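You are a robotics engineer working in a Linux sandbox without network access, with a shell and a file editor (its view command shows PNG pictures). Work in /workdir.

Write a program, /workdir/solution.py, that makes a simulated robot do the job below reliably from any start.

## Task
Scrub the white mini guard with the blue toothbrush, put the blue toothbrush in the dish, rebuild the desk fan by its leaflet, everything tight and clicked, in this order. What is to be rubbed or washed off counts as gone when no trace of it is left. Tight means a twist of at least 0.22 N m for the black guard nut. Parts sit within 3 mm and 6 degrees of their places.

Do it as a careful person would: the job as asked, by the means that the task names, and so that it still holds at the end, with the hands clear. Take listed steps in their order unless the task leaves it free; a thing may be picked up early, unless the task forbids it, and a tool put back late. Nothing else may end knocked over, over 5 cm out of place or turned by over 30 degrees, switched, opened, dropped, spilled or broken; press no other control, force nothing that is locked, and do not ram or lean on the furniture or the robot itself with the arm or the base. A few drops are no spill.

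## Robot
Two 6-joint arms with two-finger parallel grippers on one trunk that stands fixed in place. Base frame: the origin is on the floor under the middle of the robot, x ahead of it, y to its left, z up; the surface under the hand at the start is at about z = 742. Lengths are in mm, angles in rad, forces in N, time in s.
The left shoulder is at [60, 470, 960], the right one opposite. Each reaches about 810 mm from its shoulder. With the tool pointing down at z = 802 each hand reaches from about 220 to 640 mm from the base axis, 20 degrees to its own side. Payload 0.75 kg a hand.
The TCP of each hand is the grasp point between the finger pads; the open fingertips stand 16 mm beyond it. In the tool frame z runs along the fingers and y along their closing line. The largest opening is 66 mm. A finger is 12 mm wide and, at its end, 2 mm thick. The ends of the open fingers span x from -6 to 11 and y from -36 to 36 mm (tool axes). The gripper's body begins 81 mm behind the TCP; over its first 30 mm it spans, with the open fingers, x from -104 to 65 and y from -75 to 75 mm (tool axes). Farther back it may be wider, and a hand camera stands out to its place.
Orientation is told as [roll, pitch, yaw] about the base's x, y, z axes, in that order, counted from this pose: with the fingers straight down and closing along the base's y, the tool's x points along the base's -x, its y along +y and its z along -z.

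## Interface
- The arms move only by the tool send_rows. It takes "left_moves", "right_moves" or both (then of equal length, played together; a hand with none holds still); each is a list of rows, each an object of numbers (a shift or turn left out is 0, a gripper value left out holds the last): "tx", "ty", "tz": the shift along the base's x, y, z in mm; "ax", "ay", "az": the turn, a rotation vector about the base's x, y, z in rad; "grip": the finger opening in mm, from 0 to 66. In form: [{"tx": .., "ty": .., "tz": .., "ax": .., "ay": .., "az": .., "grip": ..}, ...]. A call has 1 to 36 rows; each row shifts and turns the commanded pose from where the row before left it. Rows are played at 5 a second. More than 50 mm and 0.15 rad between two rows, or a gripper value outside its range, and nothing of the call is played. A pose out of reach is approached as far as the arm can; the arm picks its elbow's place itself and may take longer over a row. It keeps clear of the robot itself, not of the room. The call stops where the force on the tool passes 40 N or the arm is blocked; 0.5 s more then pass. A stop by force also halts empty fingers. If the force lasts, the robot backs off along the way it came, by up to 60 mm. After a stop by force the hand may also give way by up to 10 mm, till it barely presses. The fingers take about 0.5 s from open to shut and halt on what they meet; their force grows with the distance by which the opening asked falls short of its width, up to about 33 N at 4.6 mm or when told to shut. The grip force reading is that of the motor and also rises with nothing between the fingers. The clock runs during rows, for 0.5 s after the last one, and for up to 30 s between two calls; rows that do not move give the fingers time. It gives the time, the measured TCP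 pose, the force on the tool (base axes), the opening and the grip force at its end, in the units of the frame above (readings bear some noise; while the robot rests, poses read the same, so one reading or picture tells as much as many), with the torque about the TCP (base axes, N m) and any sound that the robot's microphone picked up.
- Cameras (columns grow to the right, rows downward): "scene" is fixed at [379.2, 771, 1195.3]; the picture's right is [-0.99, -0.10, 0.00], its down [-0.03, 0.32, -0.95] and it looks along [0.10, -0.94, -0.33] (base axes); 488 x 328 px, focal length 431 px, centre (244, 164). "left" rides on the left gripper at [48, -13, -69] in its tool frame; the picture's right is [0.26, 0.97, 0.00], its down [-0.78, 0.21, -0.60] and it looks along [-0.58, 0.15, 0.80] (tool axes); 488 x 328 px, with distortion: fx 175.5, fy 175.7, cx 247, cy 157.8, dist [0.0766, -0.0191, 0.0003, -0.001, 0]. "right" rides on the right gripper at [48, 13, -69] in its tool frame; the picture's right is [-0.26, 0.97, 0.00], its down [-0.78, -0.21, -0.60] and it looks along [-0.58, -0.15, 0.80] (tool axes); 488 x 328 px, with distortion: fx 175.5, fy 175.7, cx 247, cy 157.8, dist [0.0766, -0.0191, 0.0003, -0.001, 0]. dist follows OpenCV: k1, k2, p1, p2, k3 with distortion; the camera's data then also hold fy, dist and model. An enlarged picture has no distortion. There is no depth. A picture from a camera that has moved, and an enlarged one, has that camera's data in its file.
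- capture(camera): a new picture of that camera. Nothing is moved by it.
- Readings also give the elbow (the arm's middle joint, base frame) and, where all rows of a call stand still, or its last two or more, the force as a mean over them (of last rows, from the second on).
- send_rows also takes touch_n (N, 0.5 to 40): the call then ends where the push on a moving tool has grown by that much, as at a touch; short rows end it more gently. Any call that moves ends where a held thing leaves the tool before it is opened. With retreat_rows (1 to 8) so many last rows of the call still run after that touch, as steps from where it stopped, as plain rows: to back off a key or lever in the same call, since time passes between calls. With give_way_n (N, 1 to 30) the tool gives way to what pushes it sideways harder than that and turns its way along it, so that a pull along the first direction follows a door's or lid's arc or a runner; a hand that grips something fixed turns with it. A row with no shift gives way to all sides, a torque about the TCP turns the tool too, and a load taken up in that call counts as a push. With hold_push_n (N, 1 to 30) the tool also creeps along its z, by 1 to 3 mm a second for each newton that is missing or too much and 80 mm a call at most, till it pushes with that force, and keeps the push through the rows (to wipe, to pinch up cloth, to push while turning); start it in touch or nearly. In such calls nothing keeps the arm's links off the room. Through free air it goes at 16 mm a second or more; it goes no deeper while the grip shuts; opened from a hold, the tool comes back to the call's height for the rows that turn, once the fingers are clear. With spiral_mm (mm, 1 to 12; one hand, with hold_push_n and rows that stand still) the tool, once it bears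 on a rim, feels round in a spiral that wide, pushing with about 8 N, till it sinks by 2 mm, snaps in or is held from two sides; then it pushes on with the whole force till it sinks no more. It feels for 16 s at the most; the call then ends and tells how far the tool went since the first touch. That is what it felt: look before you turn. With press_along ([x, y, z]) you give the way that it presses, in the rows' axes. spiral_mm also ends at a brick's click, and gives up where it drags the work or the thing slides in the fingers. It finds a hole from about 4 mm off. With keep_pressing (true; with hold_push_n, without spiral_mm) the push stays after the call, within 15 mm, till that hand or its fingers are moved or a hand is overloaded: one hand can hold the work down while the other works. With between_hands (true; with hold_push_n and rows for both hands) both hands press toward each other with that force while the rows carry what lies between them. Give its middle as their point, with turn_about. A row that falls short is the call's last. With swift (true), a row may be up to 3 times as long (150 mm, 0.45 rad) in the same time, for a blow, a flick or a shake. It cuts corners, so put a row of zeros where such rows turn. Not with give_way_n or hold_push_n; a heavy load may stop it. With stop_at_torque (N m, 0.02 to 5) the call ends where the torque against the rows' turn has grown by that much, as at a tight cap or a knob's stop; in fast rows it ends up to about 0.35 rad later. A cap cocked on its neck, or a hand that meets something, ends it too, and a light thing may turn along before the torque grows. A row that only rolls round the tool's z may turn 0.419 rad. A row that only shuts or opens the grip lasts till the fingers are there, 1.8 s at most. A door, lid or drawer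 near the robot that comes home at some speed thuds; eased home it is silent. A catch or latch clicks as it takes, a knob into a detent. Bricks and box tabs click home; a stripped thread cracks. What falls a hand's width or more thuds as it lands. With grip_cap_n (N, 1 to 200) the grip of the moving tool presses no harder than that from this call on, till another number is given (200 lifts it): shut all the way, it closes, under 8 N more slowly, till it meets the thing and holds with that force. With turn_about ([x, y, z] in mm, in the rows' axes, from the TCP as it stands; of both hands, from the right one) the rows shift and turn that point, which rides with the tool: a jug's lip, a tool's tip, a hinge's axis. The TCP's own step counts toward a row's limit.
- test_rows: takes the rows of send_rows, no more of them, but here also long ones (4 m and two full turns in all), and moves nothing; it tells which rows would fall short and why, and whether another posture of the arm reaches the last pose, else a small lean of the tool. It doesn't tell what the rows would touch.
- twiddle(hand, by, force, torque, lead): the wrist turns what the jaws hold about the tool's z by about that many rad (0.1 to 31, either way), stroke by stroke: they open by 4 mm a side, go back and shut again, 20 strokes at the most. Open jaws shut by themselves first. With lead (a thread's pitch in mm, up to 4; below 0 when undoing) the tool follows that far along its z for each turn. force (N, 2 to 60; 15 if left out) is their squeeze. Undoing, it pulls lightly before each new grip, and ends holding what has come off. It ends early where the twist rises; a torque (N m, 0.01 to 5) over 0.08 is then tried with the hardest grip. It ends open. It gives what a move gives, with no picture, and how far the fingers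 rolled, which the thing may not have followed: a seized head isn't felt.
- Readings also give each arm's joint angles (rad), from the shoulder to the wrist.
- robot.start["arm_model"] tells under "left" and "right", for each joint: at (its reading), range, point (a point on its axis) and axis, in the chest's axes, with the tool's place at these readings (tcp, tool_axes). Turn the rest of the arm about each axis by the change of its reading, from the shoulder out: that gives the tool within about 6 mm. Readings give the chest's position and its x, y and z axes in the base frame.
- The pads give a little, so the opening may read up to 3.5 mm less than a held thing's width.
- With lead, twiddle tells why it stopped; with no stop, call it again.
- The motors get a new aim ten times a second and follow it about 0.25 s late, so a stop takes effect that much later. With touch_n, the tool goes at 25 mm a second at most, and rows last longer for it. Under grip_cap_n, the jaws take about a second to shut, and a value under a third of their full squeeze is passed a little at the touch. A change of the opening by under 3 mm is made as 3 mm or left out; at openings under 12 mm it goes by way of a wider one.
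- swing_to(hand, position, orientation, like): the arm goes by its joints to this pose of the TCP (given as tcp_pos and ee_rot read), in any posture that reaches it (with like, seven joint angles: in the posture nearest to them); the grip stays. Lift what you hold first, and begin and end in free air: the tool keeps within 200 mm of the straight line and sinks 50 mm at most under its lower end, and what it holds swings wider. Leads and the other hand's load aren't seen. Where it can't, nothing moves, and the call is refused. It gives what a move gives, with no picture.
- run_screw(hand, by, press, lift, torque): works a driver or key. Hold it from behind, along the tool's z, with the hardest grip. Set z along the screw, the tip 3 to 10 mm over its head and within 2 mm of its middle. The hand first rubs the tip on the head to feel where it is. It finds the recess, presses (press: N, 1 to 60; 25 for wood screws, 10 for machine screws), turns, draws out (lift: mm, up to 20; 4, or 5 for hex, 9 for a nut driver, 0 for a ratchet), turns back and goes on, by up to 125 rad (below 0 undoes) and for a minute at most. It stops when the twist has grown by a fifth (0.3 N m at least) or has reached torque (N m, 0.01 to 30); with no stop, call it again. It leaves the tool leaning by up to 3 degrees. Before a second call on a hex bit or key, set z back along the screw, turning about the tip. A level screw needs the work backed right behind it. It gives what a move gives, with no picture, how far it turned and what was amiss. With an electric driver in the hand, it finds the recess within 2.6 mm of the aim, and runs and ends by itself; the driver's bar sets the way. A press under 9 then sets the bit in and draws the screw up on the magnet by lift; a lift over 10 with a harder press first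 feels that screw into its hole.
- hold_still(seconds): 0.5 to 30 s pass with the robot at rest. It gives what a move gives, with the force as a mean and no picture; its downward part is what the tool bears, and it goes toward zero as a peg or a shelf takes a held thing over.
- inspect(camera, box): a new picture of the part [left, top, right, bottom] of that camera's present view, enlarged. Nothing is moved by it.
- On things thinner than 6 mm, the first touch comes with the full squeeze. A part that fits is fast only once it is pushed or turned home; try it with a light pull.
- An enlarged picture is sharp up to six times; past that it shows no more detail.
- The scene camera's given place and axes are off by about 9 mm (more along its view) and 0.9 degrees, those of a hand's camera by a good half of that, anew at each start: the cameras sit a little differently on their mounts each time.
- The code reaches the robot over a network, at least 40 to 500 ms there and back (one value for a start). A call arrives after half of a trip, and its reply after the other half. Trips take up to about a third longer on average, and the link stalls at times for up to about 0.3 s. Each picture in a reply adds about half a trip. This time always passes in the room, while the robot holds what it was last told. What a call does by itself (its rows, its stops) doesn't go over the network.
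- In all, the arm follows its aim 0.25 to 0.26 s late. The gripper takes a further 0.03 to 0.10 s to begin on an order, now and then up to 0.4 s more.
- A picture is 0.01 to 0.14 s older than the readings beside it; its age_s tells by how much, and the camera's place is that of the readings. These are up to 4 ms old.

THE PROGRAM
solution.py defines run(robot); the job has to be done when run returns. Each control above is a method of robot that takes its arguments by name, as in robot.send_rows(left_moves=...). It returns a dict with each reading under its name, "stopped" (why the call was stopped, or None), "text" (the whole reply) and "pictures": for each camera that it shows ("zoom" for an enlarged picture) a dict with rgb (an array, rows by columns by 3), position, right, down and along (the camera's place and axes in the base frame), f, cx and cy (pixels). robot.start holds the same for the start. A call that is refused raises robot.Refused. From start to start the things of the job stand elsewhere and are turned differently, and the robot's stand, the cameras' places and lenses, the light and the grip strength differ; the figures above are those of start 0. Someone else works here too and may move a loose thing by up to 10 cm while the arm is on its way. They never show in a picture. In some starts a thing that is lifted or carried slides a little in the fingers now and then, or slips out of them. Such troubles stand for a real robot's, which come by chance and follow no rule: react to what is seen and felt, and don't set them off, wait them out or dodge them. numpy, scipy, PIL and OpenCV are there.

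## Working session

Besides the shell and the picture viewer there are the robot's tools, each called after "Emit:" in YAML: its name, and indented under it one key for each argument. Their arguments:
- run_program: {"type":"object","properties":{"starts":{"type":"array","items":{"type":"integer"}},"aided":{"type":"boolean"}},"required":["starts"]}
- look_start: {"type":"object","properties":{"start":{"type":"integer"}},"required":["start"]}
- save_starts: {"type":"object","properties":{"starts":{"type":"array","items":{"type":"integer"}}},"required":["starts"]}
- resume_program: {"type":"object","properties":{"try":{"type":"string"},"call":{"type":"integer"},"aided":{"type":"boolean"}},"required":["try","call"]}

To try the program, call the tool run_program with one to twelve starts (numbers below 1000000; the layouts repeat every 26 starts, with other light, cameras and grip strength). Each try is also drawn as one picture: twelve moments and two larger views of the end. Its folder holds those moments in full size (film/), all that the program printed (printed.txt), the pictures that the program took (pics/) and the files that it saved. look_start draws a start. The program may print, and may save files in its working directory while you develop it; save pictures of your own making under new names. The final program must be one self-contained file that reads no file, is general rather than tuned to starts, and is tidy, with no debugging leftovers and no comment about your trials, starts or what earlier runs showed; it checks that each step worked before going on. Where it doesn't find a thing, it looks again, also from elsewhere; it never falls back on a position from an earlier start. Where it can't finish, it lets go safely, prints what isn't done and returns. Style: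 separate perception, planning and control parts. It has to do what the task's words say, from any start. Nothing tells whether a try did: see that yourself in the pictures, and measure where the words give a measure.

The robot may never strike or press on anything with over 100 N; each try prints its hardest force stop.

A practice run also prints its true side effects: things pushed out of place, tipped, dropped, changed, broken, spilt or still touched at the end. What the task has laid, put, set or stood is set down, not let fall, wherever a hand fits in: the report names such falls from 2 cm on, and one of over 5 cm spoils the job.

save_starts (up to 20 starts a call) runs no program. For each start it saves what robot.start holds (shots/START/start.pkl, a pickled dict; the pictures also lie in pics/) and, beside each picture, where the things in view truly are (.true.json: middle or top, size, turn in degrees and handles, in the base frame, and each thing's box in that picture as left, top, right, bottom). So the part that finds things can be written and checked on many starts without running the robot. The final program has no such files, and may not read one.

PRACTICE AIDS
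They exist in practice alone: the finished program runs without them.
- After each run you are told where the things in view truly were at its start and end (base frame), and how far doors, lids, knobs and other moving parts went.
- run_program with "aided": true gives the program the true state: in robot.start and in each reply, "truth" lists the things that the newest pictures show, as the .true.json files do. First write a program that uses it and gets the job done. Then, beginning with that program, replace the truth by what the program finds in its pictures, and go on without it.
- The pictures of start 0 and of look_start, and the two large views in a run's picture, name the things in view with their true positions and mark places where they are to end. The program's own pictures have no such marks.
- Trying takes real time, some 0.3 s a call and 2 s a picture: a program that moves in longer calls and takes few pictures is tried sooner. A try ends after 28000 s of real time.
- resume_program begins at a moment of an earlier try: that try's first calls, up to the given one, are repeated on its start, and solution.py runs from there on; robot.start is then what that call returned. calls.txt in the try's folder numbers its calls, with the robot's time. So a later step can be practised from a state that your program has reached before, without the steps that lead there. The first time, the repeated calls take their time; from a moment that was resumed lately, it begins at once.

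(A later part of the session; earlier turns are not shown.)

```bash
cd /workdir && cat src/00_head.py src/10_geometry.py src/20_views.py
```

```text
"""Scrub the white guard, put the toothbrush in the dish and rebuild the desk fan."""

import collections
import functools
import itertools
import math

import cv2
import numpy as np
from scipy import ndimage, sparse
from scipy.sparse.csgraph import connected_components
from scipy.spatial import ConvexHull
from scipy.spatial.transform import Rotation


# ======================================================================
# Geometry and arm kinematics
# ======================================================================

UP = np.array([0.0, 0.0, 1.0])
TOOL_DOWN = np.diag([-1.0, 1.0, -1.0])
SIDES = ("left", "right")
TABLE_Z = 742.0


def rot_y(a):
    c, s = math.cos(a), math.sin(a)
    return np.array([[c, 0, s], [0, 1, 0], [-s, 0, c]])


def rot_z(a):
    c, s = math.cos(a), math.sin(a)
    return np.array([[c, -s, 0], [s, c, 0], [0, 0, 1]])


def rot(vector):
    return cv2.Rodrigues(np.array(vector, float))[0]


def rotvec(R):
    return Rotation.from_matrix(R).as_rotvec()


def pose(R=None, p=(0, 0, 0)):
    T = np.eye(4)
    if R is not None:
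        T[:3, :3] = R
    T[:3, 3] = p
    return T


def inverse(T):
    return pose(T[:3, :3].T, -T[:3, :3].T @ T[:3, 3])


def apply(T, points):
    return np.asarray(points, float) @ T[:3, :3].T + T[:3, 3]


def shifted(T, shift):
    return pose(T[:3, :3], T[:3, 3] + shift)


def nudged(T, twist):
    """T shifted by twist[:3] and turned about its own origin by twist[3:], in base axes."""
    return pose(rot(twist[3:]) @ T[:3, :3], T[:3, 3] + twist[:3])


def difference(A, B):
    """The twist that takes B to A."""
    return np.concatenate([A[:3, 3] - B[:3, 3], rotvec(A[:3, :3] @ B[:3, :3].T)])


def norm(v):
    return np.linalg.norm(v, axis=-1)


def unit(v):
    v = np.asarray(v, float)
    return v / np.maximum(np.linalg.norm(v, axis=-1, keepdims=True), 1e-9)


def wrap(angle, period=2 * math.pi):
    return (angle + period / 2) % period - period / 2


def heading(angle):
    return np.array([math.cos(angle), math.sin(angle), 0.0])


def bearing(v):
    return math.atan2(v[1], v[0])


def yaw_of(T):
    return bearing(T[:3, 0])


def tilt_of(T):
    return math.acos(np.clip(T[2, 2], -1, 1))


def upright(p, yaw=0.0):
    return pose(rot_z(yaw), p)


def tool_rotation(yaw, lean=0.0):
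    """Fingers closing level and across `yaw`, their tips leaning that way by `lean`."""
    return rot_z(yaw) @ rot_y(-lean) @ TOOL_DOWN


class Kinematics:
    """One arm: its nominal chain, and the joint and camera errors that calibration finds."""

    UPPER_ARM, ELBOW_SET, FOREARM, HAND = 305.85, 0.19595, 300.0, 199.8
    LOW = np.array([-3.05, -1.81, 0.04, -3.05, -1.83, -3.05])
    HIGH = np.array([3.05, 1.22, 3.10, 3.05, 2.19, 3.05])
    CAMERA_MOUNT = {"left": ([-0.5437, -0.4182, 1.2640], [47.7, -12.7, -68.7]),
                    "right": ([-0.4483, -0.5823, 1.7591], [47.7, 12.7, -68.7])}

    def __init__(self, side):
        self.sign = 1 if side == "right" else -1
        self.shoulder = np.array([60.0, -470.0 * self.sign, 960.0])
        turn, place = self.CAMERA_MOUNT[side]
        self.nominal_mount = pose(rot(turn), place)
        self.joint_error = np.zeros(6)
        self.mount_error = np.zeros(6)

    @property
    def mount(self):
        return nudged(self.nominal_mount, self.mount_error)

    def chain(self, q):
        """The tool pose, and a point on and the direction of each joint axis."""
        s = self.sign
        waist = rot_z(s * q[0])
        elbow = self.shoulder + waist @ rot_y(q[1] + self.ELBOW_SET)[:, 2] * self.UPPER_ARM
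        forearm = waist @ rot_y(q[1] + q[2])
        wrist = elbow + forearm[:, 2] * self.FOREARM
        rolled = forearm @ rot_z(s * q[3])
        tool = rolled @ rot_y(q[4]) @ rot_z(s * q[5])
        points = np.array([self.shoulder, self.shoulder, elbow, wrist, wrist, wrist])
        axes = np.array([s * UP, waist[:, 1], waist[:, 1], s * forearm[:, 2], rolled[:, 1], s * tool[:, 2]])
        return pose(tool, wrist + tool[:, 2] * self.HAND), points, axes

    def forward(self, q):
        return self.chain(q)[0]

    def jacobian(self, q, point=None):
        tool, points, axes = self.chain(q)
        point = tool[:3, 3] if point is None else point
        return np.vstack([np.cross(axes, point - points).T, axes.T])

    def stretch(self, T):
        """Distance from the shoulder to the wrist at this tool pose."""
        return norm(T[:3, 3] - T[:3, 2] * self.HAND - self.shoulder)

    def joints(self, T):
        """Joint angles for a tool pose; out of reach, those of the stretched arm."""
        s, a, b = self.sign, self.UPPER_ARM, self.FOREARM
        w = T[:3, 3] - T[:3, 2] * self.HAND - self.shoulder
        bend = math.acos(max(-1.0, min(1.0, (w @ w - a * a - b * b) / (2 * a * b))))
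        lift = math.atan2(math.hypot(w[0], w[1]), w[2]) - math.atan2(b * math.sin(bend), a + b * math.cos(bend))
        M = (rot_z(bearing(w)) @ rot_y(lift + bend)).T @ T[:3, :3]
        return np.array([s * bearing(w), lift - self.ELBOW_SET, bend + self.ELBOW_SET,
                         s * math.atan2(M[1, 2], M[0, 2]), math.acos(max(-1.0, min(1.0, M[2, 2]))),
                         s * math.atan2(M[2, 1], -M[2, 0])])

    def to_true(self, read):
        return self.forward(self.joints(read) + self.joint_error)

    def to_read(self, true):
        return self.forward(self.joints(true) - self.joint_error)


# ======================================================================
# Perception: pictures and self-calibration
# ======================================================================

class Lens:
    """Maps between rays in a camera's frame and pixel indices."""

    def __init__(self, picture):
        self.focal = np.array([picture["f"], picture.get("fy", picture["f"])], float)
        self.centre = np.array([picture["cx"], picture["cy"]], float) - 0.5
        self.dist = np.array(picture["dist"], float) if picture.get("dist") is not None else None
        self.size = np.array(picture["rgb"].shape[1::-1])

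    def project(self, v):
        n = v[..., :2] / np.maximum(v[..., 2:], 1e-3)
        if self.dist is not None:
            k1, k2, p1, p2, _ = self.dist
            x, y = np.clip(n[..., 0], -3, 3), np.clip(n[..., 1], -3, 3)
            r2 = np.minimum(x * x + y * y, 3.5)
            n = n * (1 + k1 * r2 + k2 * r2 * r2)[..., None] + np.stack(
                [2 * p1 * x * y + p2 * (r2 + 2 * x * x), p1 * (r2 + 2 * y * y) + 2 * p2 * x * y], -1)
        return n * self.focal + self.centre

    def rays(self, pixels):
        n = (np.asarray(pixels, float).reshape(-1, 2) - self.centre) / self.focal
        if self.dist is not None and len(n):
            n = cv2.undistortPointsIter(n[:, None], np.eye(3), self.dist, None, None, (3, 50, 1e-9))[:, 0]
        return np.column_stack([n, np.ones(len(n))])


def finger_planes():
    """The faces of a hull round one finger, its pad lying in the tool's plane y = 0."""
    sections = [(17, -5, 9, 4), (0, -10, 14, 12), (-44, -28, 28, 26), (-62, -28, 28, 30)]
    return ConvexHull([(x, y, z) for z, back, front, thick in sections
                       for x in (back, front) for y in (-0.5, thick)]).equations


FINGER_PLANES = finger_planes()


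class View:
    """A hand camera's picture, placed by the calibrated kinematics of its arm."""

    def __init__(self, picture, kin, opening):
        self.rgb = np.ascontiguousarray(picture["rgb"], np.uint8)
        self.lens = Lens(picture)
        self.kin = kin
        self.opening = opening
        u, _, vt = np.linalg.svd(np.array([picture["right"], picture["down"], picture["along"]], float).T)
        self.read_joints = kin.joints(pose(u @ vt, picture["position"]) @ inverse(kin.nominal_mount))
        self.place()

    def place(self, reading_noise=0.0):
        self.joints = self.read_joints + self.kin.joint_error + reading_noise
        self.tool = self.kin.forward(self.joints)
        self.camera = self.tool @ self.kin.mount
        self.eye = self.camera[:3, 3]

    def to_camera(self, points):
        return (np.asarray(points, float) - self.eye) @ self.camera[:3, :3]

    def project(self, points):
        return self.lens.project(self.to_camera(points))

    def directions(self, pixels):
        return unit(self.lens.rays(pixels) @ self.camera[:3, :3].T)

    def on_level(self, pixels, z):
        """Where the rays through these pixels meet the height z."""
        d = self.directions(pixels)
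        return self.eye + d * ((z - self.eye[2]) / np.minimum(d[:, 2:], -1e-3))

    def behind_fingers(self, points):
        """Which of these points the hand's own fingers hide."""
        eye, ends = self.kin.mount[:3, 3], apply(inverse(self.tool), points)
        hidden = np.zeros(ends.shape[:-1], bool)
        for sign in (1, -1):
            normals = FINGER_PLANES[:, :3] * [1, sign, 1]
            outside = normals @ eye + FINGER_PLANES[:, 3] - FINGER_PLANES[:, 1] * self.opening / 2
            rate = (ends - eye) @ normals.T
            crossing = -outside / np.where(np.abs(rate) < 1e-9, 1e-9, rate)
            hidden |= np.where(rate < 0, crossing, 0).max(-1) < np.where(rate >= 0, crossing, 1).min(-1)
        return hidden

    def clear(self):
        """Mask of the pixels that show something other than the fingers."""
        width, height = self.lens.size
        pixels = np.stack(np.meshgrid(np.linspace(0, width - 1, width // 4), np.linspace(0, height - 1, height // 4)), -1)
        hidden = self.behind_fingers(self.eye + 500 * self.directions(pixels)).reshape(pixels.shape[:2])
        return 1 - cv2.resize(cv2.dilate(hidden.astype(np.uint8), np.ones((3, 3))), (int(width), int(height)),
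                              interpolation=cv2.INTER_NEAREST)

    def log_colour(self):
        return np.log(self.rgb.astype(np.float32) + 10)

    def in_picture(self, points):
        local = self.to_camera(points)
        pixels = self.lens.project(local)
        return (local[..., 2] > 10) & (pixels > 2).all(-1) & (pixels < self.lens.size - 3).all(-1)

    def sample(self, image, points):
        """The image's values where a two-dimensional array of points is seen."""
        pixels = np.clip(self.project(points), -9, 9999).astype(np.float32)
        return cv2.remap(image, pixels[..., 0], pixels[..., 1], cv2.INTER_LINEAR, borderMode=cv2.BORDER_REPLICATE)

    def shows(self, points):
        return self.in_picture(points) & (self.sample(self.clear, points) > 0)


def view_features(view):
    grey = cv2.cvtColor(view.rgb, cv2.COLOR_RGB2GRAY)
    sift = cv2.SIFT_create(900, contrastThreshold=0.015, enable_precise_upscale=True)
    keys, descriptors = sift.detectAndCompute(grey, view.clear)
    if len(keys) < 2:
        return np.zeros((0, 3)), np.zeros((0, 128), np.float32)
    return view.lens.rays([k.pt for k in keys]), np.sqrt(descriptors / descriptors.sum(1, keepdims=True))


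def match_features(first, second):
    """Index pairs of the features that two views share."""
    if min(len(first[0]), len(second[0])) < 20:
        return []
    likeness = first[1] @ second[1].T
    rows = np.arange(len(likeness))
    best = likeness.argmax(1)
    mutual = likeness.argmax(0)[best] == rows
    nearest = 1 - likeness[rows, best]
    likeness[rows, best] = 0
    a = np.flatnonzero(mutual & (nearest < 0.55 * (1 - likeness.max(1))))
    if len(a) < 18:
        return []
    _, fits = cv2.findEssentialMat(first[0][a, :2], second[0][best[a], :2], np.eye(3), cv2.RANSAC, 0.99, 0.004, 300)
    if fits is None or fits.sum() < 15:
        return []
    return [(i, best[i]) for i in a[fits[:, 0] > 0]]


def feature_tracks(views):
    """Scene points seen in several views: first guesses, and (view, point, x, y) for each sighting."""
    features = [view_features(v) for v in views]
    first = np.cumsum([0] + [len(f[0]) for f in features])
    links = np.array([(first[i] + a, first[j] + b) for i in range(len(views)) for j in range(i)
                      for a, b in match_features(features[i], features[j])]).reshape(-1, 2)
    graph = sparse.coo_matrix((np.ones(len(links)), links.T), shape=(first[-1], first[-1]))
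    labels = connected_components(graph, directed=False)[1]
    rays = np.vstack([f[0] for f in features])
    owner = np.repeat(np.arange(len(views)), np.diff(first))
    points, sightings = [], []
    for label in np.flatnonzero(np.bincount(labels) >= 3):
        members = np.flatnonzero(labels == label)
        if len(set(owner[members])) < max(3, len(members) - 1):
            continue
        eyes = np.array([views[i].eye for i in owner[members]])
        along = unit([views[owner[m]].camera[:3, :3] @ rays[m] for m in members])
        across = np.eye(3) - along[:, :, None] * along[:, None, :]
        if np.linalg.eigvalsh(across.sum(0))[0] < 0.02:
            continue
        point = np.linalg.solve(across.sum(0), np.einsum("nij,nj->i", across, eyes))
        if (unit(point - eyes) * along).sum(1).min() > math.cos(0.2):
            sightings += [(owner[m], len(points), *rays[m, :2]) for m in members]
            points.append(point)
    return np.array(points), np.array(sightings)


JOINT_ERROR_SPREAD = [0.02, 0.01, 0.02, 0.06, 0.04, 0.06]
MOUNT_ERROR_SPREAD = [5.0, 5.0, 5.0, 0.008, 0.008, 0.008]
READING_NOISE = 0.0005


def calibrate(views, arms):
    """Bundle adjustment of both arms' joint offsets and camera mounts.

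    Returns the standard deviation, in mm, that is left in the cameras' places on the hands.
    """
    points, sightings = feature_tracks(views)
    if len(points) < 50:
        return math.inf
    vi, pi, seen = sightings[:, 0].astype(int), sightings[:, 1].astype(int), sightings[:, 2:]
    n, shared = len(views), 12 * len(arms)
    noise = np.zeros((n, 6))
    prior = 1 / np.array((JOINT_ERROR_SPREAD + MOUNT_ERROR_SPREAD) * len(arms) + [READING_NOISE] * 6 * n) ** 2
    focal = np.array([v.lens.focal[0] for v in views])[vi]
    rows = np.arange(len(vi) + 1)
    for iteration in range(22):
        chain = np.zeros((n, 6, len(prior)))
        for i, view in enumerate(views):
            k = 12 * arms.index(view.kin)
            moves = view.kin.jacobian(view.joints, view.eye)
            chain[i, :, k:k + 6] = chain[i, :, shared + 6 * i:shared + 6 * i + 6] = moves
            chain[i, :3, k + 6:k + 9] = chain[i, 3:, k + 9:k + 12] = view.tool[:3, :3]
        chain = chain.reshape(6 * n, -1)
        cameras = np.array([v.camera for v in views])[vi]
        reach = points[pi] - cameras[:, :3, 3]
        local = np.einsum("nji,nj->ni", cameras[:, :3, :3], reach)
        depth = np.maximum(local[:, 2:], 20.0)
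        miss = (local[:, :2] / depth - seen) * focal[:, None]
        weight = 1 / np.sqrt(1 + (norm(miss) / max(0.4, 15 * 0.7 ** iteration)) ** 2) / 0.25
        slope = np.concatenate([np.tile(np.eye(2), (len(vi), 1, 1)), -(local[:, :2] / depth)[:, :, None]], 2)
        by_point = slope @ cameras[:, :3, :3].transpose(0, 2, 1) * (focal * weight / depth[:, 0])[:, None, None]
        by_camera = np.concatenate([-by_point, np.cross(by_point, reach[:, None, :])], 2)
        A = sparse.bsr_matrix((by_camera, vi, rows), shape=(2 * len(vi), 6 * n))
        B = sparse.bsr_matrix((by_point, pi, rows), shape=(2 * len(vi), 3 * len(points)))
        blocks = np.tile(1e-5 * np.eye(3), (len(points), 1, 1))
        np.add.at(blocks, pi, by_point.transpose(0, 2, 1) @ by_point)
        spread = sparse.bsr_matrix((np.linalg.inv(blocks), rows[:len(points)], rows[:len(points) + 1]))
        r = (miss * weight[:, None]).ravel()
        coupling = A.T @ B
        H = chain.T @ (A.T @ A - coupling @ spread @ coupling.T).toarray() @ chain + np.diag(prior)
        now = np.concatenate([np.r_[a.joint_error, a.mount_error] for a in arms] + [noise.ravel()])
        step = -np.linalg.solve(H, chain.T @ (A.T @ r - coupling @ (spread @ (B.T @ r))) + prior * now)
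        points -= (spread @ (B.T @ r + coupling.T @ (chain @ step))).reshape(-1, 3)
        noise += step[shared:].reshape(n, 6)
        for arm, change in zip(arms, step[:shared].reshape(-1, 2, 6)):
            arm.joint_error = arm.joint_error + change[0]
            arm.mount_error = arm.mount_error + change[1]
        for view, jitter in zip(views, noise):
            view.place(jitter)
    return float(np.sqrt(np.diag(np.linalg.inv(H))[:shared].reshape(-1, 12)[:, 6:9].max()))
```

```bash
cd /workdir && cat src/30_fit.py src/60_arm.py
```

```text
# ======================================================================
# Perception: fitting a part's edges to pictures
# ======================================================================

# A tone is a mix of log red, green and blue that is higher inside an edge than outside it.
LIGHT = np.array([1, 1, 1]) / 3
DARK = -LIGHT
ORANGE = np.array([1.2, -0.3, -0.8])
YELLOW = np.array([0.3, 0.7, -0.9])
TEAL = np.array([-1.0, 0.8, 0.3])
BLUE = np.array([-0.8, 0.0, 1.0])

NEAR, FAR = 1, -1


def edge_rows(tone, points, along, outward=(0, 0, 0), radius=0.0, side=0):
    """Edge samples: sharp edges, or with a radius the outlines of a round rod about the points."""
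    rows = np.zeros((len(points), 14))
    rows[:, 0:3], rows[:, 3:6], rows[:, 6:9], rows[:, 9:12] = points, along, outward, tone
    rows[:, 12], rows[:, 13] = radius, side
    return np.vstack([rows, rows * ([1] * 12 + [-1, 1])]) if np.any(radius) else rows


def spokes(count):
    return np.array([heading(2 * math.pi * (i + 0.5) / count) for i in range(count)])


def ring(tone, r, z, count=36, x=0.0, side=0, wire=0.0):
    """A level circle; with a side, only its half that is NEAR to or FAR from the camera."""
    out = spokes(count)
    return edge_rows(tone, r * out + [x, 0, z], np.cross(UP, out), out, wire, side)


def rod(tone, a, b, radius, count=6):
    share = (np.arange(count) + 0.5) / count
    a, b = np.array(a, float), np.array(b, float)
    return edge_rows(tone, a + share[:, None] * (b - a), unit(b - a), radius=np.interp(share, [0, 1], np.resize(radius, 2)))


def border(tone, a, b, count=6):
    """A straight level edge with the tone on its left, seen from above."""
    rows = rod(tone, a, b, 0.0, count)
    rows[:, 6:9] = np.cross(rows[:, 3:6], UP)
    return rows


def drum(tone, r, bottom, top, count=36):
    return np.vstack([ring(tone, r, top, count, side=FAR), ring(tone, r, bottom, count, side=NEAR),
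                      rod(tone, (0, 0, bottom), (0, 0, top), r, count // 8)])


class Profiles:
    """How strongly the tone falls at each distance across each visible edge sample."""

    STEPS = np.linspace(-1, 1, 61)

    def __init__(self, edges, T, views, reach):
        self.offsets = self.STEPS * reach
        found = [self.of_view(edges, T, view) for view in views]
        self.points, self.normals, self.fall, self.pixel, self.rows = (np.concatenate(c) for c in zip(*found))
        self.moves = np.hstack([self.normals, np.cross(self.points - T[:3, 3], self.normals)])

    def of_view(self, edges, T, view):
        points, along, outward = apply(T, edges[:, :3]), edges[:, 3:6] @ T[:3, :3].T, edges[:, 6:9] @ T[:3, :3].T
        sight = unit(points - view.eye)
        normals = unit(np.cross(along, sight))
        normals *= np.sign(edges[:, 12] + (normals * outward).sum(1))[:, None]
        points = points + normals * np.abs(edges[:, 12:13])
        facing = edges[:, 13] * (outward * sight).sum(1) * np.sign(sight @ T[:3, 2]) >= 0
        rows = np.flatnonzero(facing & view.shows(points[None])[0])
        points, normals = points[rows], normals[rows]
        pixel = view.to_camera(points)[:, 2] / view.lens.focal[0]
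        if not len(rows):
            return points, normals, np.zeros((0, len(self.offsets))), pixel, rows
        step = self.offsets[1] - self.offsets[0]
        blur = max(step, 0.8 * np.median(pixel))
        lines = points[:, None] + self.offsets[:, None] * normals[:, None]
        colours = sum(view.sample(view.log_colour, lines + k * blur * along[rows, None]) for k in (-1, 0, 1)) / 3
        tones = np.einsum("nsc,nc->ns", colours, edges[rows, 9:12])
        fall = -3 * blur / step * ndimage.gaussian_filter1d(tones, blur / step, order=1, mode="nearest")
        return points, normals, np.maximum(fall, 0), pixel, rows

    def best_shift(self, twists):
        """The twist, of those given, that puts most of the edges on a fall of their tone."""
        index = np.rint((twists @ self.moves.T - self.offsets[0]) / (self.offsets[1] - self.offsets[0]))
        worth = np.pad(self.fall / (self.fall + 0.3), ((0, 0), (1, 1)))
        index = np.clip(index.astype(int) + 1, 0, worth.shape[1] - 1)
        return twists[worth[np.arange(len(worth)), index].sum(1).argmax()]

    def peaks(self, window):
        """Offset and strength of the strongest fall near each sample."""
        fall, rows = self.fall, np.arange(len(self.fall))
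        crest = (fall[:, 1:-1] >= fall[:, :-2]) & (fall[:, 1:-1] > fall[:, 2:])
        k = 1 + (crest * fall[:, 1:-1] * np.exp(-0.5 * (self.offsets[1:-1] / window[:, None]) ** 2)).argmax(1)
        a, b, c = fall[rows, k - 1], fall[rows, k], fall[rows, k + 1]
        fraction = np.clip(0.5 * (a - c) / np.minimum(a - 2 * b + c, -1e-9), -1, 1)
        return self.offsets[k] + fraction * (self.offsets[1] - self.offsets[0]), b * crest[rows, k - 1]


Fit = collections.namedtuple("Fit", "pose share")


def fit_edges(edges, guess, views, freedom, reach=8.0):
    """The pose near the guess at which the edges match the pictures, and the share of them that do.

    The rows of `freedom` are the twists by which the guess may well be off.
    """
    T, profiles = guess, Profiles(edges, guess, views, 1.3 * reach)
    if len(profiles.rows) < 12:
        return Fit(guess, 0.0)
    effect = np.abs(freedom @ profiles.moves.T).max(1)
    ways = [i for i in np.argsort(-effect)[:3] if effect[i] > 1.5]
    if ways:
        steps = [np.linspace(-1, 1, 17) * min(2.5, reach / effect[i]) for i in ways]
        T = nudged(T, profiles.best_shift(np.array(list(itertools.product(*steps))) @ freedom[ways]))
    firmness = np.linalg.inv(freedom.T @ freedom)
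    for window in (2.5, 2.0, 1.5, 1.0, 0.7, 0.5, 0.4):
        profiles = Profiles(edges, T, views, 2.5 * window + 4 * np.median(profiles.pixel))
        if len(profiles.rows) < 12:
            return Fit(guess, 0.0)
        slack = window + profiles.pixel
        offsets, strength = profiles.peaks(slack)
        weight = np.minimum(strength / 0.2, 1) ** 2 / (1 + (2 * offsets / slack) ** 2) ** 2 / (0.3 + 0.5 * profiles.pixel) ** 2
        J = profiles.moves
        T = nudged(T, np.linalg.solve(J.T * weight @ J + firmness, J.T * weight @ offsets - firmness @ difference(T, guess)))
    return Fit(T, float(np.mean((np.abs(offsets) < 0.5 + 0.7 * profiles.pixel) & (strength > 0.08))))


def leeway(shift, height, tilt, turn):
    return np.diag([shift, shift, height, tilt, tilt, turn])


# ======================================================================
# Control: the arms
# ======================================================================

class Trouble(Exception):
    """A step did not go as planned; it may be tried again."""


def between(A, B, step, turn_step):
    """Evenly spaced poses from just after A to B."""
    d = difference(B, A)
    n = max(1, math.ceil(norm(d[:3]) / step), math.ceil(norm(d[3:]) / turn_step))
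    return [nudged(A, d * (i + 1) / n) for i in range(n)]


class Arm:
    """Moves one hand in true poses, making up for its joints' sag and friction."""

    MAX_ROWS = 36

    def __init__(self, link, side):
        self.link, self.side = link, side
        self.kin = Kinematics(side)
        self.command = None
        self.lead = np.zeros(6)
        self.trim = np.zeros(6)

    def reading(self, name):
        return self.link.readings[f"{self.side}_{name}"]

    @property
    def read_pose(self):
        return pose(Rotation.from_euler("xyz", self.reading("ee_rot")).as_matrix() @ TOOL_DOWN,
                    self.reading("tcp_pos"))

    @property
    def pose(self):
        return self.kin.to_true(self.read_pose)

    @property
    def joints(self):
        return self.kin.joints(self.read_pose) + self.kin.joint_error

    @property
    def opening(self):
        return self.reading("gripper_width")

    def sag_and_band(self, q):
        """Middle and half width of the range by which a joint's aim leads it without moving it."""
        tool, points, axes = self.kin.chain(q)
        masses = (0.8 * (points[1] + 0.7 * (points[2] - points[1])) + 0.75 * (points[2] + 0.62 * (points[3] - points[2]))
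                  + 0.85 * (points[3] + 75 * tool[:3, 2]) - 2.4 * points[1])
        load = np.cross(masses, -9.81 * UP) @ axes[1] / 1000
        return (np.array([0, -2.8 * load, -6, 0, 0, 0]) / 1000,
                np.array([2, 2 * load + 0.5, 8, 3, 4, 2]) / 1000)

    def anchor(self):
        """Gives the arm an aim that is known to the program, where it stands."""
        q = self.kin.joints(self.read_pose)
        aim = self.kin.forward(q + self.sag_and_band(q)[0])
        self.link.call("swing_to", hand=self.side, position=aim[:3, 3].tolist(),
                       orientation=Rotation.from_matrix(aim[:3, :3] @ TOOL_DOWN).as_euler("xyz").tolist())
        self.command = aim

    def aims(self, path):
        """Commanded poses that make the hand follow these true poses."""
        out, before = [], self.joints
        for T in path:
            q = self.kin.joints(T)
            sag, band = self.sag_and_band(q)
            self.lead = np.clip(self.lead + (q - before) / 0.001, -1, 1)
            out.append(self.kin.forward(q - self.kin.joint_error + sag + 0.7 * band * self.lead + self.trim))
            before = q
        return out

    def rows(self, aims):
        out, before = [], self.command
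        for aim in aims:
            for T in between(before, aim, 48.0, 0.145):
                out.append((T, dict(zip(("tx", "ty", "tz", "ax", "ay", "az"), difference(T, before).tolist()))))
                before = T
        return out


class Link:
    """The robot, and its newest readings."""

    def __init__(self, robot):
        self.robot = robot
        self.readings = dict(robot.start)

    def call(self, name, **arguments):
        reply = getattr(self.robot, name)(**arguments)
        if "left_tcp_pos" in reply:
            self.readings = reply
        return reply
```

```bash
cd /workdir && cat dev/x.py dev/S.py dev/rig.py dev/logs.py dev/show.py solution.py
```

```text
from S import *
import S,pickle,time
from rig import Rec
def clear(self):
    g=cv2.blur(self.rgb.max(2),(3,3))<75
    n,lab=cv2.connectedComponents(cv2.morphologyEx(g.astype(np.uint8),cv2.MORPH_OPEN,np.ones((5,5))))
    m=np.isin(lab,[i for i in np.unique(lab[-40:]) if i])
    return cv2.dilate(m.astype(np.uint8),np.ones((9,9)))==0
if not hasattr(View,'clear_of_fingers'): View.clear_of_fingers=clear
def play(link,paths,grip=None,wait=0,**opt):
    R={a:a.rows(a.aims(p)) for a,p in paths.items()};n=max(map(len,R.values()))+wait
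    for r in R.values():
        r+= [(r[-1][0],{})]*(n-len(r))
        if grip is not None: r[0][1]['grip']=grip
    for i in range(0,n,36):
        rep=link.call('send_rows',**{a.side+'_moves':[x[1] for x in r[i:i+36]] for a,r in R.items()},**opt)
        for a,r in R.items(): a.command=r[i:i+36][-1][0]
        if rep['stopped']:
            print('STOP',rep['stopped'])
            for a in R: a.command=a.read_pose
            break
    return rep
def jpath(a,T,step=35):
    q0,q1=a.joints,a.kin.joints(T);d=difference(T,a.pose)
    n=int(max(norm(d[:3])/step,np.abs(q1-q0).max()/(step/330)))+2
    u=(np.arange(n)+1)/n;u=.5*u+.5*(3*u*u-2*u**3)
    return [a.kin.forward(q0+(q1-q0)*t) for t in u]
def look_pose(kin,eye,target,yaw,aim=0.3):
    R=rot_z(yaw)@TOOL_DOWN;d0=R@[-math.sin(aim),-.1*kin.sign,math.cos(aim)];d=unit(np.array(target,float)-eye)
    ax=np.cross(unit(d0),d);R=rot(unit(ax)*math.atan2(norm(ax),unit(d0)@d))@R
    return pose(R,eye-R@kin.mount[:3,3])
def capture(link,a): return View(link.call('capture',camera=a.side)['pictures'][a.side],a.kin,a.opening)
def zoom(link,a,p,radius):
    C=a.pose@a.kin.mount;v=apply(inverse(C),p);L=Lens(link.robot.start['pictures'][a.side])
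    u=unit(np.cross([0,1,0],v));w=unit(np.cross(v,u));px=L.project(v+radius*np.array([u,-u,w,-w]))
    box=np.clip([*px.min(0),*px.max(0)],0,[488,328,488,328]).round().astype(int).tolist()
    return View(link.call('inspect',camera=a.side,box=box)['pictures']['zoom'],a.kin,a.opening)
CAL=[(300,200,1090,430,0,-1.1),(450,330,1060,480,100,-.8),(240,300,1050,560,150,-.5),(330,230,1150,620,-40,-.2),(470,220,1080,620,200,0),(250,220,1040,400,-60,.2),
     (330,400,1080,500,80,.5),(260,330,1140,560,-20,.8),(500,330,1060,560,0,1.1),(380,260,1050,400,200,1.4),(300,420,1100,560,200,1.6),(520,300,1120,420,-20,1.9),(400,330,1060,330,40,2.3),(460,280,1100,520,120,2.7)]
def setup(robot):
    link=Link(Rec(robot));arms={h:Arm(link,h) for h in SIDES}
    for a in arms.values(): a.anchor()
    V=[]
    for x,y,z,tx,ty,yaw in CAL:
        play(link,{a:jpath(a,look_pose(a.kin,np.array([x,-y*a.kin.sign,z]),[tx,-ty*a.kin.sign,750],yaw*a.kin.sign)) for a in arms.values()},wait=2)
        V+=[capture(link,a) for a in arms.values()]
    print('cal',calibrate(V,[a.kin for a in arms.values()]))
    link.robot.note(cal={h:(a.kin.joint_error,a.kin.mount_error) for h,a in arms.items()})
    for a in arms.values(): print(a.kin.joint_error*1000,a.kin.mount_error*[1,1,1,1e3,1e3,1e3])
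    return link,arms,V
if __name__=='__main__':
    k=Kinematics('right')
    for x,y,z,tx,ty,yaw in CAL:
        T=look_pose(k,np.array([x,-y,z]),[tx,-ty,750],yaw);print(T[:3,3],k.joints(T),apply(T,[-150,0,-120]))
def resume(robot,run):
    link=Link(Rec(robot));arms={h:Arm(link,h) for h in SIDES}
    L=pickle.load(open(S._g.glob(f'/workdir/runs/{run}*/log.pkl')[0],'rb'))
    link.robot.start=dict(link.robot.start,pictures=L[0][2]['pictures'])
    for n,k,r in L:
        if n=='note' and 'cal' in k:
            for h,(a,b) in k['cal'].items(): arms[h].kin.joint_error,arms[h].kin.mount_error=a,b
    link.robot.note(cal={h:(a.kin.joint_error,a.kin.mount_error) for h,a in arms.items()})
    link.call('hold_still',seconds=.5)
    for a in arms.values(): a.anchor()
    return link,arms['left'],arms['right']
def settle(a,T,tol=.6,n=10,log=None):
    before=None
    for i in range(n):
        e=difference(T,a.pose)
        if log is not None: log.append(e)
        if norm(e[:3])<tol and norm(e[3:])<.015: break
        q=a.joints;sag,band=a.sag_and_band(q)
        W=np.array([1,1,1,60,60,60])[:,None];J=a.kin.jacobian(q)*W
        dq=np.linalg.solve(J.T@J+np.diag([120,60,60,10,10,10])**2*(norm(e[:3])<2.5),J.T@(e*W[:,0]))
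        lead=a.kin.joints(a.command)+a.kin.joint_error-q-sag
        s=np.sign(dq)*(np.abs(dq)*norm(J.T)>.15)
        new=np.where(s!=0,s*np.maximum(s*lead+.08*band,.55*band)+dq,lead*.7)
        aim=a.kin.forward(q+sag+new-a.kin.joint_error)
        a.link.call('send_rows',**{a.side+'_moves':[r for _,r in a.rows([aim])]});a.command=aim
        a.lead=np.clip(new/band,-1,1)
    return i,difference(T,a.pose)
def line(a,T,step=15,**k): return play(a.link,{a:between(a.pose,T,step,step/250)},**k)
def grip(a,w,**k):
    r=a.link.call('send_rows',**{a.side+'_moves':[{'grip':w},{},{}]},**k)
    if w==0 or r['stopped']: print('grip',a.opening,r['stopped'] or '')
    return r
def thing(link,name,r=None):
    r=r or link.call('capture',camera='scene')
    return [(t['centre'],t['yaw'],t['tilt'],{k:v for k,v in t.items() if k not in('name','centre','yaw','tilt','size')}) for t in r['truth'] if t['name']==name and 'centre' in t]
def extra(r): return [l for l in r['text'].split('\n') if not l.startswith(('left_','right_','chest','time')) and 'allow a turn' not in l]
def dust(v,c,yaw):
    out=[]
    for k in range(8):
        a=yaw+math.radians(45*k)+np.radians(np.arange(5,40,.4));r=np.arange(46,68,.5)
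        P=np.array([c[0],c[1],747])+r[:,None,None]*np.stack([np.cos(a),np.sin(a),0*a],-1)
        px=v.project(P).astype(np.float32);g=np.log(cv2.remap(v.rgb,px[...,0],px[...,1],1).mean(2)+5)
        out.append(int(100*np.abs(g[3:]-g[:-3]).mean()))
    return out
def clampT(a,T):
    w=T[:3,3]-T[:3,2]*199.8-a.kin.shoulder;h=math.hypot(*w[:2]);m=math.sqrt(597**2-w[2]**2)
    return shifted(T,[*(w[:2]*(min(h,m)/h-1)),0])
def goto(a,T,z=960,**k):
    up=lambda T:clampT(a,shifted(T,[0,0,max(0,z-T[2,3])]))
    line(a,up(a.pose),30,**k);play(a.link,{a:jpath(a,up(T))});line(a,T,25)
def hold(yaw,lean,p,deep): return pose(tool_rotation(yaw,lean),p)@pose(p=[-2.5,0,deep-16])
def pick(a,T,w,z=960):
    goto(a,shifted(T,[0,0,35]),z,grip=w);settle(a,shifted(T,[0,0,35]),1.5,3);line(a,T,7);settle(a,T,.8,4);grip(a,0);line(a,shifted(T,[0,0,25]),7)
def put(a,T,w,z=960):
    goto(a,shifted(T,[0,0,20]),z);line(a,T,5);settle(a,T,.8,4);grip(a,w);line(a,shifted(T,[0,0,35]),10)
def rep(a,T,r=None):
    print('  ',np.round(difference(a.pose,T)*[1,1,1,1e3,1e3,1e3],1),a.reading('ft_force'),a.reading('moment'),extra(r) if r else '')
def ncall(link): print('call',sum(n!='note' for n,_,_ in link.robot.log)-1)
import os
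os.environ.setdefault('OMP_NUM_THREADS','1');os.environ.setdefault('OPENBLAS_NUM_THREADS','1')
import glob as _g
for _f in sorted(_g.glob('/workdir/src/*.py')): exec(compile(open(_f).read(),_f,'exec'),globals())
np.set_printoptions(precision=2,suppress=True,linewidth=200)
cv2.setNumThreads(1)
import pickle,time,numpy as np
from kin import *
class Rec:
    def __init__(s,robot): s.r=robot;s.log=[('start',{},robot.start)];s.start=robot.start;s.Refused=robot.Refused
    def __getattr__(s,n):
        def f(**k):
            r=getattr(s.r,n)(**k);s.log.append((n,k,r));return r
        return f
    def note(s,**k): s.log.append(('note',k,{}))
    def save(s): pickle.dump(s.log,open('log.pkl','wb'))
class Rig:
    def __init__(s,robot):
        s.r=Rec(robot);s.last=robot.start
        if 'left_tcp_pos' not in s.last: s.last=s.r.hold_still(seconds=.5)
        s.cmd={h:read_pose(s.last,h) for h in SG}
    def rows(s,h,T,n):
        d=(T[:3,3]-s.cmd[h][:3,3])/n;a=rv(T[:3,:3]@s.cmd[h][:3,:3].T)/n
        return [dict(zip(('tx','ty','tz','ax','ay','az'),map(float,[*d,*a]))) for i in range(n)]
    def go(s,step=35,wait=0,grip=None,opt={},**tg):
        n=1
        for h,T in tg.items():
            n=max(n,int(np.ceil(np.linalg.norm(T[:3,3]-s.cmd[h][:3,3])/step)),int(np.ceil(np.linalg.norm(rv(T[:3,:3]@s.cmd[h][:3,:3].T))/(step/300))))
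        n=min(n,36-wait)
        k={h+'_moves':s.rows(h,T,n)+[{}]*wait for h,T in tg.items()}
        if grip is not None:
            for v in k.values(): v[0]['grip']=grip
        s.last=s.r.send_rows(**k,**opt)
        for h,T in tg.items(): s.cmd[h]=T.copy()
        s.r.note(cmd={h:T.copy() for h,T in s.cmd.items()})
        if s.last['stopped']: print('STOP',s.last['stopped'])
        return s.last
from S import *
from util import *
def views(run):
    L=pickle.load(open(glob.glob(f'/workdir/runs/{run}*/log.pkl')[0],'rb'));K={h:Kinematics(h) for h in SIDES};out=[];name='cal'
    for n,k,r in L:
        if n=='note' and 'cal' in k:
            for h,(a,b) in k['cal'].items(): K[h].joint_error,K[h].mount_error=a,b
    last=None;call=-1
    for n,k,r in L:
        call+=n!='note'
        if 'left_tcp_pos' in r: last=r
        if n=='note' and 'name' in k: name=k['name']
        if n in('capture','inspect') and k['camera']!='scene':
            v=View(list(r['pictures'].values())[0],K[k['camera']],last[k['camera']+'_gripper_width']);v.name=name;v.truth=r.get('truth');v.call=call;v.side=k['camera'];out.append(v)
    return out,K,L
def tri(obs):
    A=np.zeros((3,3));b=np.zeros(3)
    for v,px in obs:
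        d=v.directions([px])[0];P=np.eye(3)-np.outer(d,d);A+=P;b+=P@v.eye
    X=np.linalg.solve(A,b);return X,[round(float(norm(v.project(X)-px)),1) for v,px in obs]
def ortho(v,o,ex,ey,xr,yr,s,grid=10):
    xs=np.arange(xr[0],xr[1],1/s);ys=np.arange(yr[1],yr[0],-1/s)
    P=np.array(o,float)+xs[None,:,None]*np.array(ex,float)+ys[:,None,None]*np.array(ey,float)
    px=v.project(P).astype(np.float32);im=cv2.remap(v.rgb,px[...,0],px[...,1],cv2.INTER_LINEAR);g=im.copy()
    if not grid: return im
    for x in range(int(math.ceil(xr[0]/grid))*grid,int(xr[1]),grid):
        c=int(round((x-xr[0])*s));cv2.line(g,(c,0),(c,9999),(0,0,255),1)
    for y in range(int(math.ceil(yr[0]/grid))*grid,int(yr[1]),grid):
        c=int(round((yr[1]-y)*s));cv2.line(g,(0,c),(9999,c),(0,0,255),1)
    im=cv2.addWeighted(im,.65,g,.35,0);k=grid*(1 if grid*s>28 else 2)
    for x in range(int(math.ceil(xr[0]/k))*k,int(xr[1]),k): cv2.putText(im,str(x),(int((x-xr[0])*s)+1,10),0,.35,(255,0,255),1)
    for y in range(int(math.ceil(yr[0]/k))*k,int(yr[1]),k): cv2.putText(im,str(y),(1,int((yr[1]-y)*s)-1),0,.35,(255,0,255),1)
    return im
def side(v,c,xr,yr,s,grid=10):
    d=np.array(c,float)-v.eye;return ortho(v,c,unit(np.cross(d,UP)),UP,xr,yr,s,grid)
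def top(v,c,r,s,grid=10,yaw=0): return ortho(v,c,heading(yaw),heading(yaw+math.pi/2),(-r,r),(-r,r),s,grid)
def draw(v,edges,T,s=1):
    p=Profiles(edges,T,[v],3);im=cv2.resize(v.rgb,None,fx=s,fy=s)
    if len(p.rows):
        o,st=p.peaks(.4+p.pixel)
        for q,ok in zip((v.project(p.points)+.5)*s-.5,(abs(o)<.5+.7*p.pixel)&(st>.08)): cv2.circle(im,tuple(int(round(c*8)) for c in q),9,(0,0,255) if ok else (255,0,0),-1,cv2.LINE_AA,3)
    return im
def groups(gs,T,V):
    out=[]
    for g in gs:
        p=Profiles(g,T,V,4)
        if len(p.rows): o,s=p.peaks(1.5+p.pixel);out.append('%.2f/%.2f'%(np.median(o),np.median(s)))
        else: out.append('-')
    return ' '.join(out)
from logs import *
import sys
V,K,L=views(sys.argv[1]);sel=eval('list(enumerate(V))['+(sys.argv[2] if len(sys.argv)>2 else ':')+']')
sheet([v.rgb for i,v in sel],int(sys.argv[3]) if len(sys.argv)>3 else 3,'../v/a.png',labels=[f'{i} {v.name}' for i,v in sel],scale=float(sys.argv[4]) if len(sys.argv)>4 else 1)
import sys;sys.path.insert(0,'/workdir/dev')
from x import *
IMP=np.vstack([ring(LIGHT,18,40,36,side=NEAR),ring(DARK,15.8,40,36),ring(LIGHT,10.1,40,24),ring(DARK,3.3,40,12)])
TE=np.vstack([ring(-TEAL,14.3,46,30),ring(TEAL,100.3,2,60,wire=2.4),ring(TEAL,74,25,40,wire=1.2)]+[r for x in(-113,113) for r in (ring(TEAL,9,4,16,x=x,side=FAR),ring(TEAL,9,0,16,x=x,side=NEAR),ring(-TEAL,4.1,4,16,x=x,side=NEAR))])
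WH=np.vstack([ring(LIGHT,37,2,48),ring(LIGHT,100,36,60,wire=2.1),ring(LIGHT,74,6,40,wire=1.2)]+[e for s in(1,-1) for e in(border(LIGHT,(s*103,-9*s,38),(s*118,-9*s,38)),border(LIGHT,(s*118,9*s,38),(s*103,9*s,38)),rod(DARK,(113*s,0,38),(113*s,0,46),3))])
def run(robot):
  link,L,R=resume(robot,'008')
  def see(a,E,T,z,r,lw,name):
    link.robot.note(name=name);link.call('hold_still',seconds=.5);v=zoom(link,a,apply(T,[0,0,z]),r);f=fit_edges(E,T,[v],lw,10);ims.append(draw(v,E,f.pose));print(name,round(f.share,2),np.round(difference(f.pose,T)*[1,1,1,1e3,1e3,1e3],1));return f.pose
  ims=[];tab=leeway(5,1.5,.002,.002);hand=leeway(1.5,1.5,.06,.02)
  def foot(n): t=thing(link,n);return [(t[0][:2],t[1],t[2],t[3]['foot_top_z'][0]) for t in t]
  try:
    M=upright([447.8,-193.3,837.55],.01)
    W=M@pose(rot_z(.029),[-.2,-.5,0]);P=W@pose(p=[113,0,58]);T=P@hold(.6,.5,[0,0,0],0)@pose(p=[-4,0,0])
    line(R,shifted(T,[0,0,25]));grip(R,0);line(R,shifted(T,[0,0,4]),6);settle(R,shifted(T,[0,0,4]));line(R,shifted(T,[0,0,-1]),3)
    Kq=np.array([43,265,227,78,37,10.4])
    for F in (5,10,15,20,24,28,32,35,38):
        q=R.joints;tau=R.kin.jacobian(q,P[:3,3])[:3].T@(-F*UP)/1000
        aim=R.kin.forward(q-R.kin.joint_error+R.sag_and_band(q)[0]+tau/Kq)
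        r=link.call('send_rows',right_moves=[x for _,x in R.rows([aim])]+[{}]);R.command=aim;print(F,end='');rep(R,T,r)
        if r['stopped'] or r.get('heard'): break
    line(R,R.pose);line(R,shifted(R.pose,[0,0,30]));print(foot('orange rim cap'))
  finally: link.robot.save();ims and sheet(ims,4,'/workdir/v/a.png',.8)
from logs import draw,sheet
```

View /workdir/start0/pics/000_scene.png

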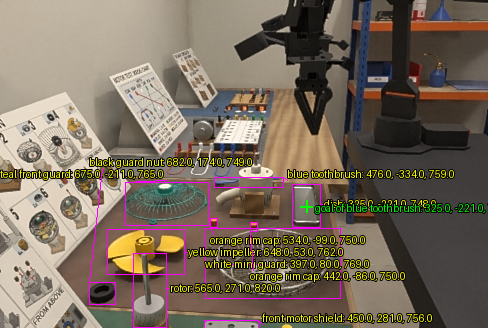

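```bash
cd /workdir && cat runs/024_start14/solution.py | tail -22; cat runs/024_start14/printed.txt | tail -30; cat runs/025_start14/printed.txt; ls runs/025_start14 runs/025_start14/film; cat dev/an11.py dev/an12.py dev/util.py
```

```text
    M=upright([447.8,-193.3,837.55],.01)
    if robot.start['time']<540:
        g=hold(.6,.1,[0,0,33],7);T=shifted(M@g,[0,0,22]);line(R,T,8);settle(R,T);grip(R,0)
        for z in (26,30,36,24,10,0,-6,-10,22,26,30,36):
            r=line(R,shifted(M@g,[0,0,z]),3);print(z,end='');rep(R,M@g,r)
            if z in(-10,36): print(foot('yellow impeller'))
    else:
        W=M@pose(rot_z(.029),[-.2,-.5,0]);CAP=drum(ORANGE,7.9,0,15)
        goto(L,hold(-1.2,.6,[500,50,900],0))
        goto(L,hold(-1,0,[300,350,980],0))
        I=upright([531,-70,743]);g=hold(-.9,.65,[0,0,10],3);goto(R,hold(.5,0,[300,-350,980],0),990)
        goto(L,I@g@pose(p=[0,0,-50]),990,grip=30);I=see(L,CAP,I,8,20,tab,'cap');line(L,I@g,8);print(settle(L,I@g));grip(L,0);line(L,I@g@pose(p=[0,0,-100]))
        I=upright([380,20,743]);put(L,I@g,30,800);goto(L,hold(-1,0,[300,350,980],0))
        g=hold(.7,.3,[0,0,10],3);goto(R,I@g@pose(p=[0,0,-50]),990,grip=30);I=see(R,CAP,I,8,20,tab,'cap');pick(R,I@g,30,790)
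        P=W@pose(p=[113,0,42]);T=shifted(P@g,[0,0,20]);goto(R,T,990);settle(R,T);g=inverse(see(R,CAP,R.pose@inverse(g),0,25,hand,'held'))@R.pose
        print(settle(R,shifted(P@g,[0,0,15]))[1]);ncall(link)
        for z in (8,2,-4,-10,-16,-22,-28):
            r=line(R,shifted(P@g,[0,0,z]),3);rep(R,P@g,r)
            if r['stopped'] or R.reading('ft_force')[2]>27: break
        line(R,R.pose);see(R,CAP,R.pose@inverse(g),0,25,hand,'held');grip(R,30);line(R,shifted(R.pose,[0,0,30]));print(foot('orange rim cap'))
  finally: link.robot.save();ims and sheet(ims,4,'/workdir/v/a.png',.8)
from logs import draw,sheet
cap 1.0 [ 1.8 -1.5 -1.1  0.   0.   0. ]
(9, array([ 0.86, -0.15,  0.37,  0.  ,  0.01, -0.  ]))
grip 14.8 
cap 1.0 [-0.9  6.  -1.   0.  -0.  -0. ]
grip 14.8 
held 1.0 [-0.4 -0.7 -0.3 -8.9 -2.9  0. ]
[-0.03 -0.27  0.35 -0.    0.   -0.  ]
call 79
   [-0.  -0.5  9.9  3.3 -6.7  1.7] [0.3, -0.5, 1.1] [0.03, -0.01, 0.0] []
   [  0.9   0.1   7.    5.4 -10.2   1.2] [2.3, 0.7, 2.1] [0.01, 0.04, 0.02] []
   [  1.6   0.5   1.3   6.1 -16.4  -2.3] [1.3, 0.3, 10.3] [-0.08, 0.14, 0.03] []
   [  1.6   0.5   1.2   7.5 -17.8  -4.4] [-1.9, -1.3, 12.9] [-0.1, 0.17, 0.01] []
   [  1.6   0.6   1.1   9.1 -24.8  -0.8] [-5.1, -3.2, 16.4] [-0.14, 0.23, 0.02] []
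   [  1.9   0.8   0.8  14.6 -30.4  -6. ] [-10.3, -6.8, 18.9] [-0.06, 0.13, 0.02] []
   [  2.8   1.5  -0.8  27.1 -37.8  -1.2] [-12.4, -6.3, 20.6] [-0.09, 0.1, 0.01] []
held 1.0 [  0.3  -0.5   0.3 -12.5   4.7  -0. ]
[([529.0, -155.0], 61.0, 0, 742.0), ([558.0, -192.0], -83.0, 0, 879.0)]
grip 0.0 
5   [ 0.2  0.5  4.3  9.3 -9.6  2.4] [6.3, 2.6, 7.0] [0.01, -0.04, -0.01] []
10   [-1.1 -0.2  4.7  3.6 -2.6  2.6] [5.8, 3.3, 7.9] [0.13, -0.14, -0.02] []
15   [ -7.9  -4.3   1.1 -13.3  30.1   8.1] [1.1, 0.5, 11.1] [0.16, -0.16, -0.04] []
20   [-14.2  -7.   -2.5 -29.3  60.9  10.9] [6.0, 3.7, 17.9] [0.02, 0.09, -0.02] []
24   [-15.5  -7.8  -2.5 -24.7  73.6   0.3] [24.7, 13.1, 15.9] [0.15, -0.21, -0.14] []
28   [-15.8  -9.6  -2.7 -23.2  83.7 -16.6] [30.0, 16.8, 19.7] [0.2, -0.23, -0.16] []
32   [-14.1 -12.9  -3.  -21.4  86.2 -23.3] [-0.8, -0.5, -0.1] [-0.01, -0.05, 0.0] ['stops so far: 1, the hardest at 48 N', 'stopped in row 2 (right hand): the force on the tool passed its limit at 48 N (the readings are from after the stop); the commanded pose is now the measured one']
[([529.0, -155.0], 61.0, 0, 742.0), ([558.0, -195.0], -84.0, 0, 879.0)]
runs/025_start14:
calls.txt
film
film.png
log.pkl
pics
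printed.txt
solution.py

runs/025_start14/film:
00_560s.png
01_591s.png
02_591s.png
03_623s.png
04_623s.png
05_656s.png
06_656s.png
07_680s.png
08_680s.png
09_705s.png
10_705s.png
11_705s.png
from logs import *
import time,warnings;warnings.simplefilter('ignore')
xs=np.arange(820,200,-2.);ys=np.arange(500,-480,-2.)
ims=[]
for s in (4,5,6,10):
    V,K,L=views(f'015_start{s}');t=time.time()
    for z in (750,):
        P=np.stack([*np.meshgrid(xs,ys,indexing='ij'),np.full((len(xs),len(ys)),z)],-1);st=[]
        for v in V[0::2]:
            c=v.sample(v.log_colour,P);ok=v.shows(P)&(unit(v.eye-P)[...,2]>.5);c[~ok]=np.nan;st.append(c)
        st=np.array(st);small=st[:,::5,::5].copy()
        for it in range(3):
            g=np.nan_to_num(np.nanmedian(small-np.nanmedian(small,0),(1,2)))[:,None,None];small-=g;st-=g
        m=np.nanmedian(st,0);ims.append(np.clip(np.nan_to_num(np.exp(m)-10),0,255).astype(np.uint8))
    print(time.time()-t)
sheet(ims,2,'../v/b.png',1.5)
from logs import *
V,K,L=views('008')
M=dict(
 motor=([ring(LIGHT,41.5,0,60,side=FAR),rod(DARK,(0,0,21),(0,0,30),3,6)],upright([445,-197,837]),[31,32,34,35,37,38]),
 white=([ring(LIGHT,37,2,48),ring(DARK,13,2,24),ring(DARK,3.5,2,12,x=27),ring(DARK,3.5,2,12,x=-27),ring(LIGHT,102,35,40,wire=2.5),ring(LIGHT,74,6,30,wire=1.2)],upright([372,59,743],math.radians(75)),[58,59,63,64]),
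 teal=([ring(-TEAL,14,46,30),ring(TEAL,102,2,40,wire=2.5)]+[r for x in(-113.5,113.5) for r in (ring(TEAL,9,4,16,x=x,side=FAR),ring(TEAL,9,0,16,x=x,side=NEAR),ring(-TEAL,4,4,16,x=x,side=NEAR),ring(-TEAL,4,0,16,x=x,side=FAR))],upright([677,-209,744],math.pi/2),[48,49,50,52,53,54]),
 imp=([ring(LIGHT,17,40,36,side=NEAR),ring(DARK,15,40,36),ring(LIGHT,9.5,40,24),ring(DARK,3.2,40,12)],upright([624,33,743]),[68,69]),
 nut=([ring(DARK,21,14,side=FAR),ring(DARK,21,0,side=NEAR),rod(DARK,(0,0,0),(0,0,14),21),ring(LIGHT,12.5,14,side=NEAR)],upright([643,171,743]),[71]),
 cap=([ring(ORANGE,8,15,side=FAR),ring(ORANGE,8,0,side=NEAR),rod(ORANGE,(0,0,0),(0,0,15),8)],upright([405,-120,744]),[56]))
ims=[]
for n,(gs,T,ix) in M.items():
    W=[V[i] for i in ix];E=np.vstack(gs);f=fit_edges(E,T,W,leeway(4,1.4,.002,.05 if n in('white','teal') else .001))
    print(n,f.pose[:3,3],np.degrees(yaw_of(f.pose)).round(1),round(f.share,2),groups(gs,f.pose,W))
    ims+=[draw(v,E,f.pose) for v in W[-1:]]
    M[n]=f.pose
p=lambda n,z=0:M[n][:3,3]+[0,0,z]
ims+=[top(V[69],p('imp',40),20,8,5),top(V[31],p('motor'),50,3.3),side(V[34],p('motor'),(-80,80),(-55,55),3)]
sheet(ims,3,'../v/a.png')
import pickle,json,numpy as np,cv2,glob,os
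def load(s): return pickle.load(open(f'/workdir/shots/{s}/start.pkl','rb'))
def truth(s):
    return json.load(open(f'/workdir/shots/{s}/pics/000_scene.true.json'))['things']
def sheet(ims,cols,path,scale=1,labels=None,rgb=True):
    out=[]
    H=max(i.shape[0] for i in ims);W=max(i.shape[1] for i in ims)
    for k,i in enumerate(ims):
        if i.ndim==2: i=np.dstack([i]*3)
        c=np.zeros((H,W,3),np.uint8);c[:i.shape[0],:i.shape[1]]=i
        if scale!=1: c=cv2.resize(c,None,fx=scale,fy=scale,interpolation=cv2.INTER_CUBIC if scale>1 else cv2.INTER_AREA)
        if labels is not None:
            cv2.putText(c,str(labels[k]),(3,16),0,0.55,(0,0,0),3);cv2.putText(c,str(labels[k]),(3,16),0,0.55,(255,255,0),1)
        out.append(c)
    while len(out)%cols: out.append(np.zeros_like(out[0]))
    g=np.vstack([np.hstack(out[r:r+cols]) for r in range(0,len(out),cols)])
    cv2.imwrite(path,g[:,:,::-1] if rgb else g)
```

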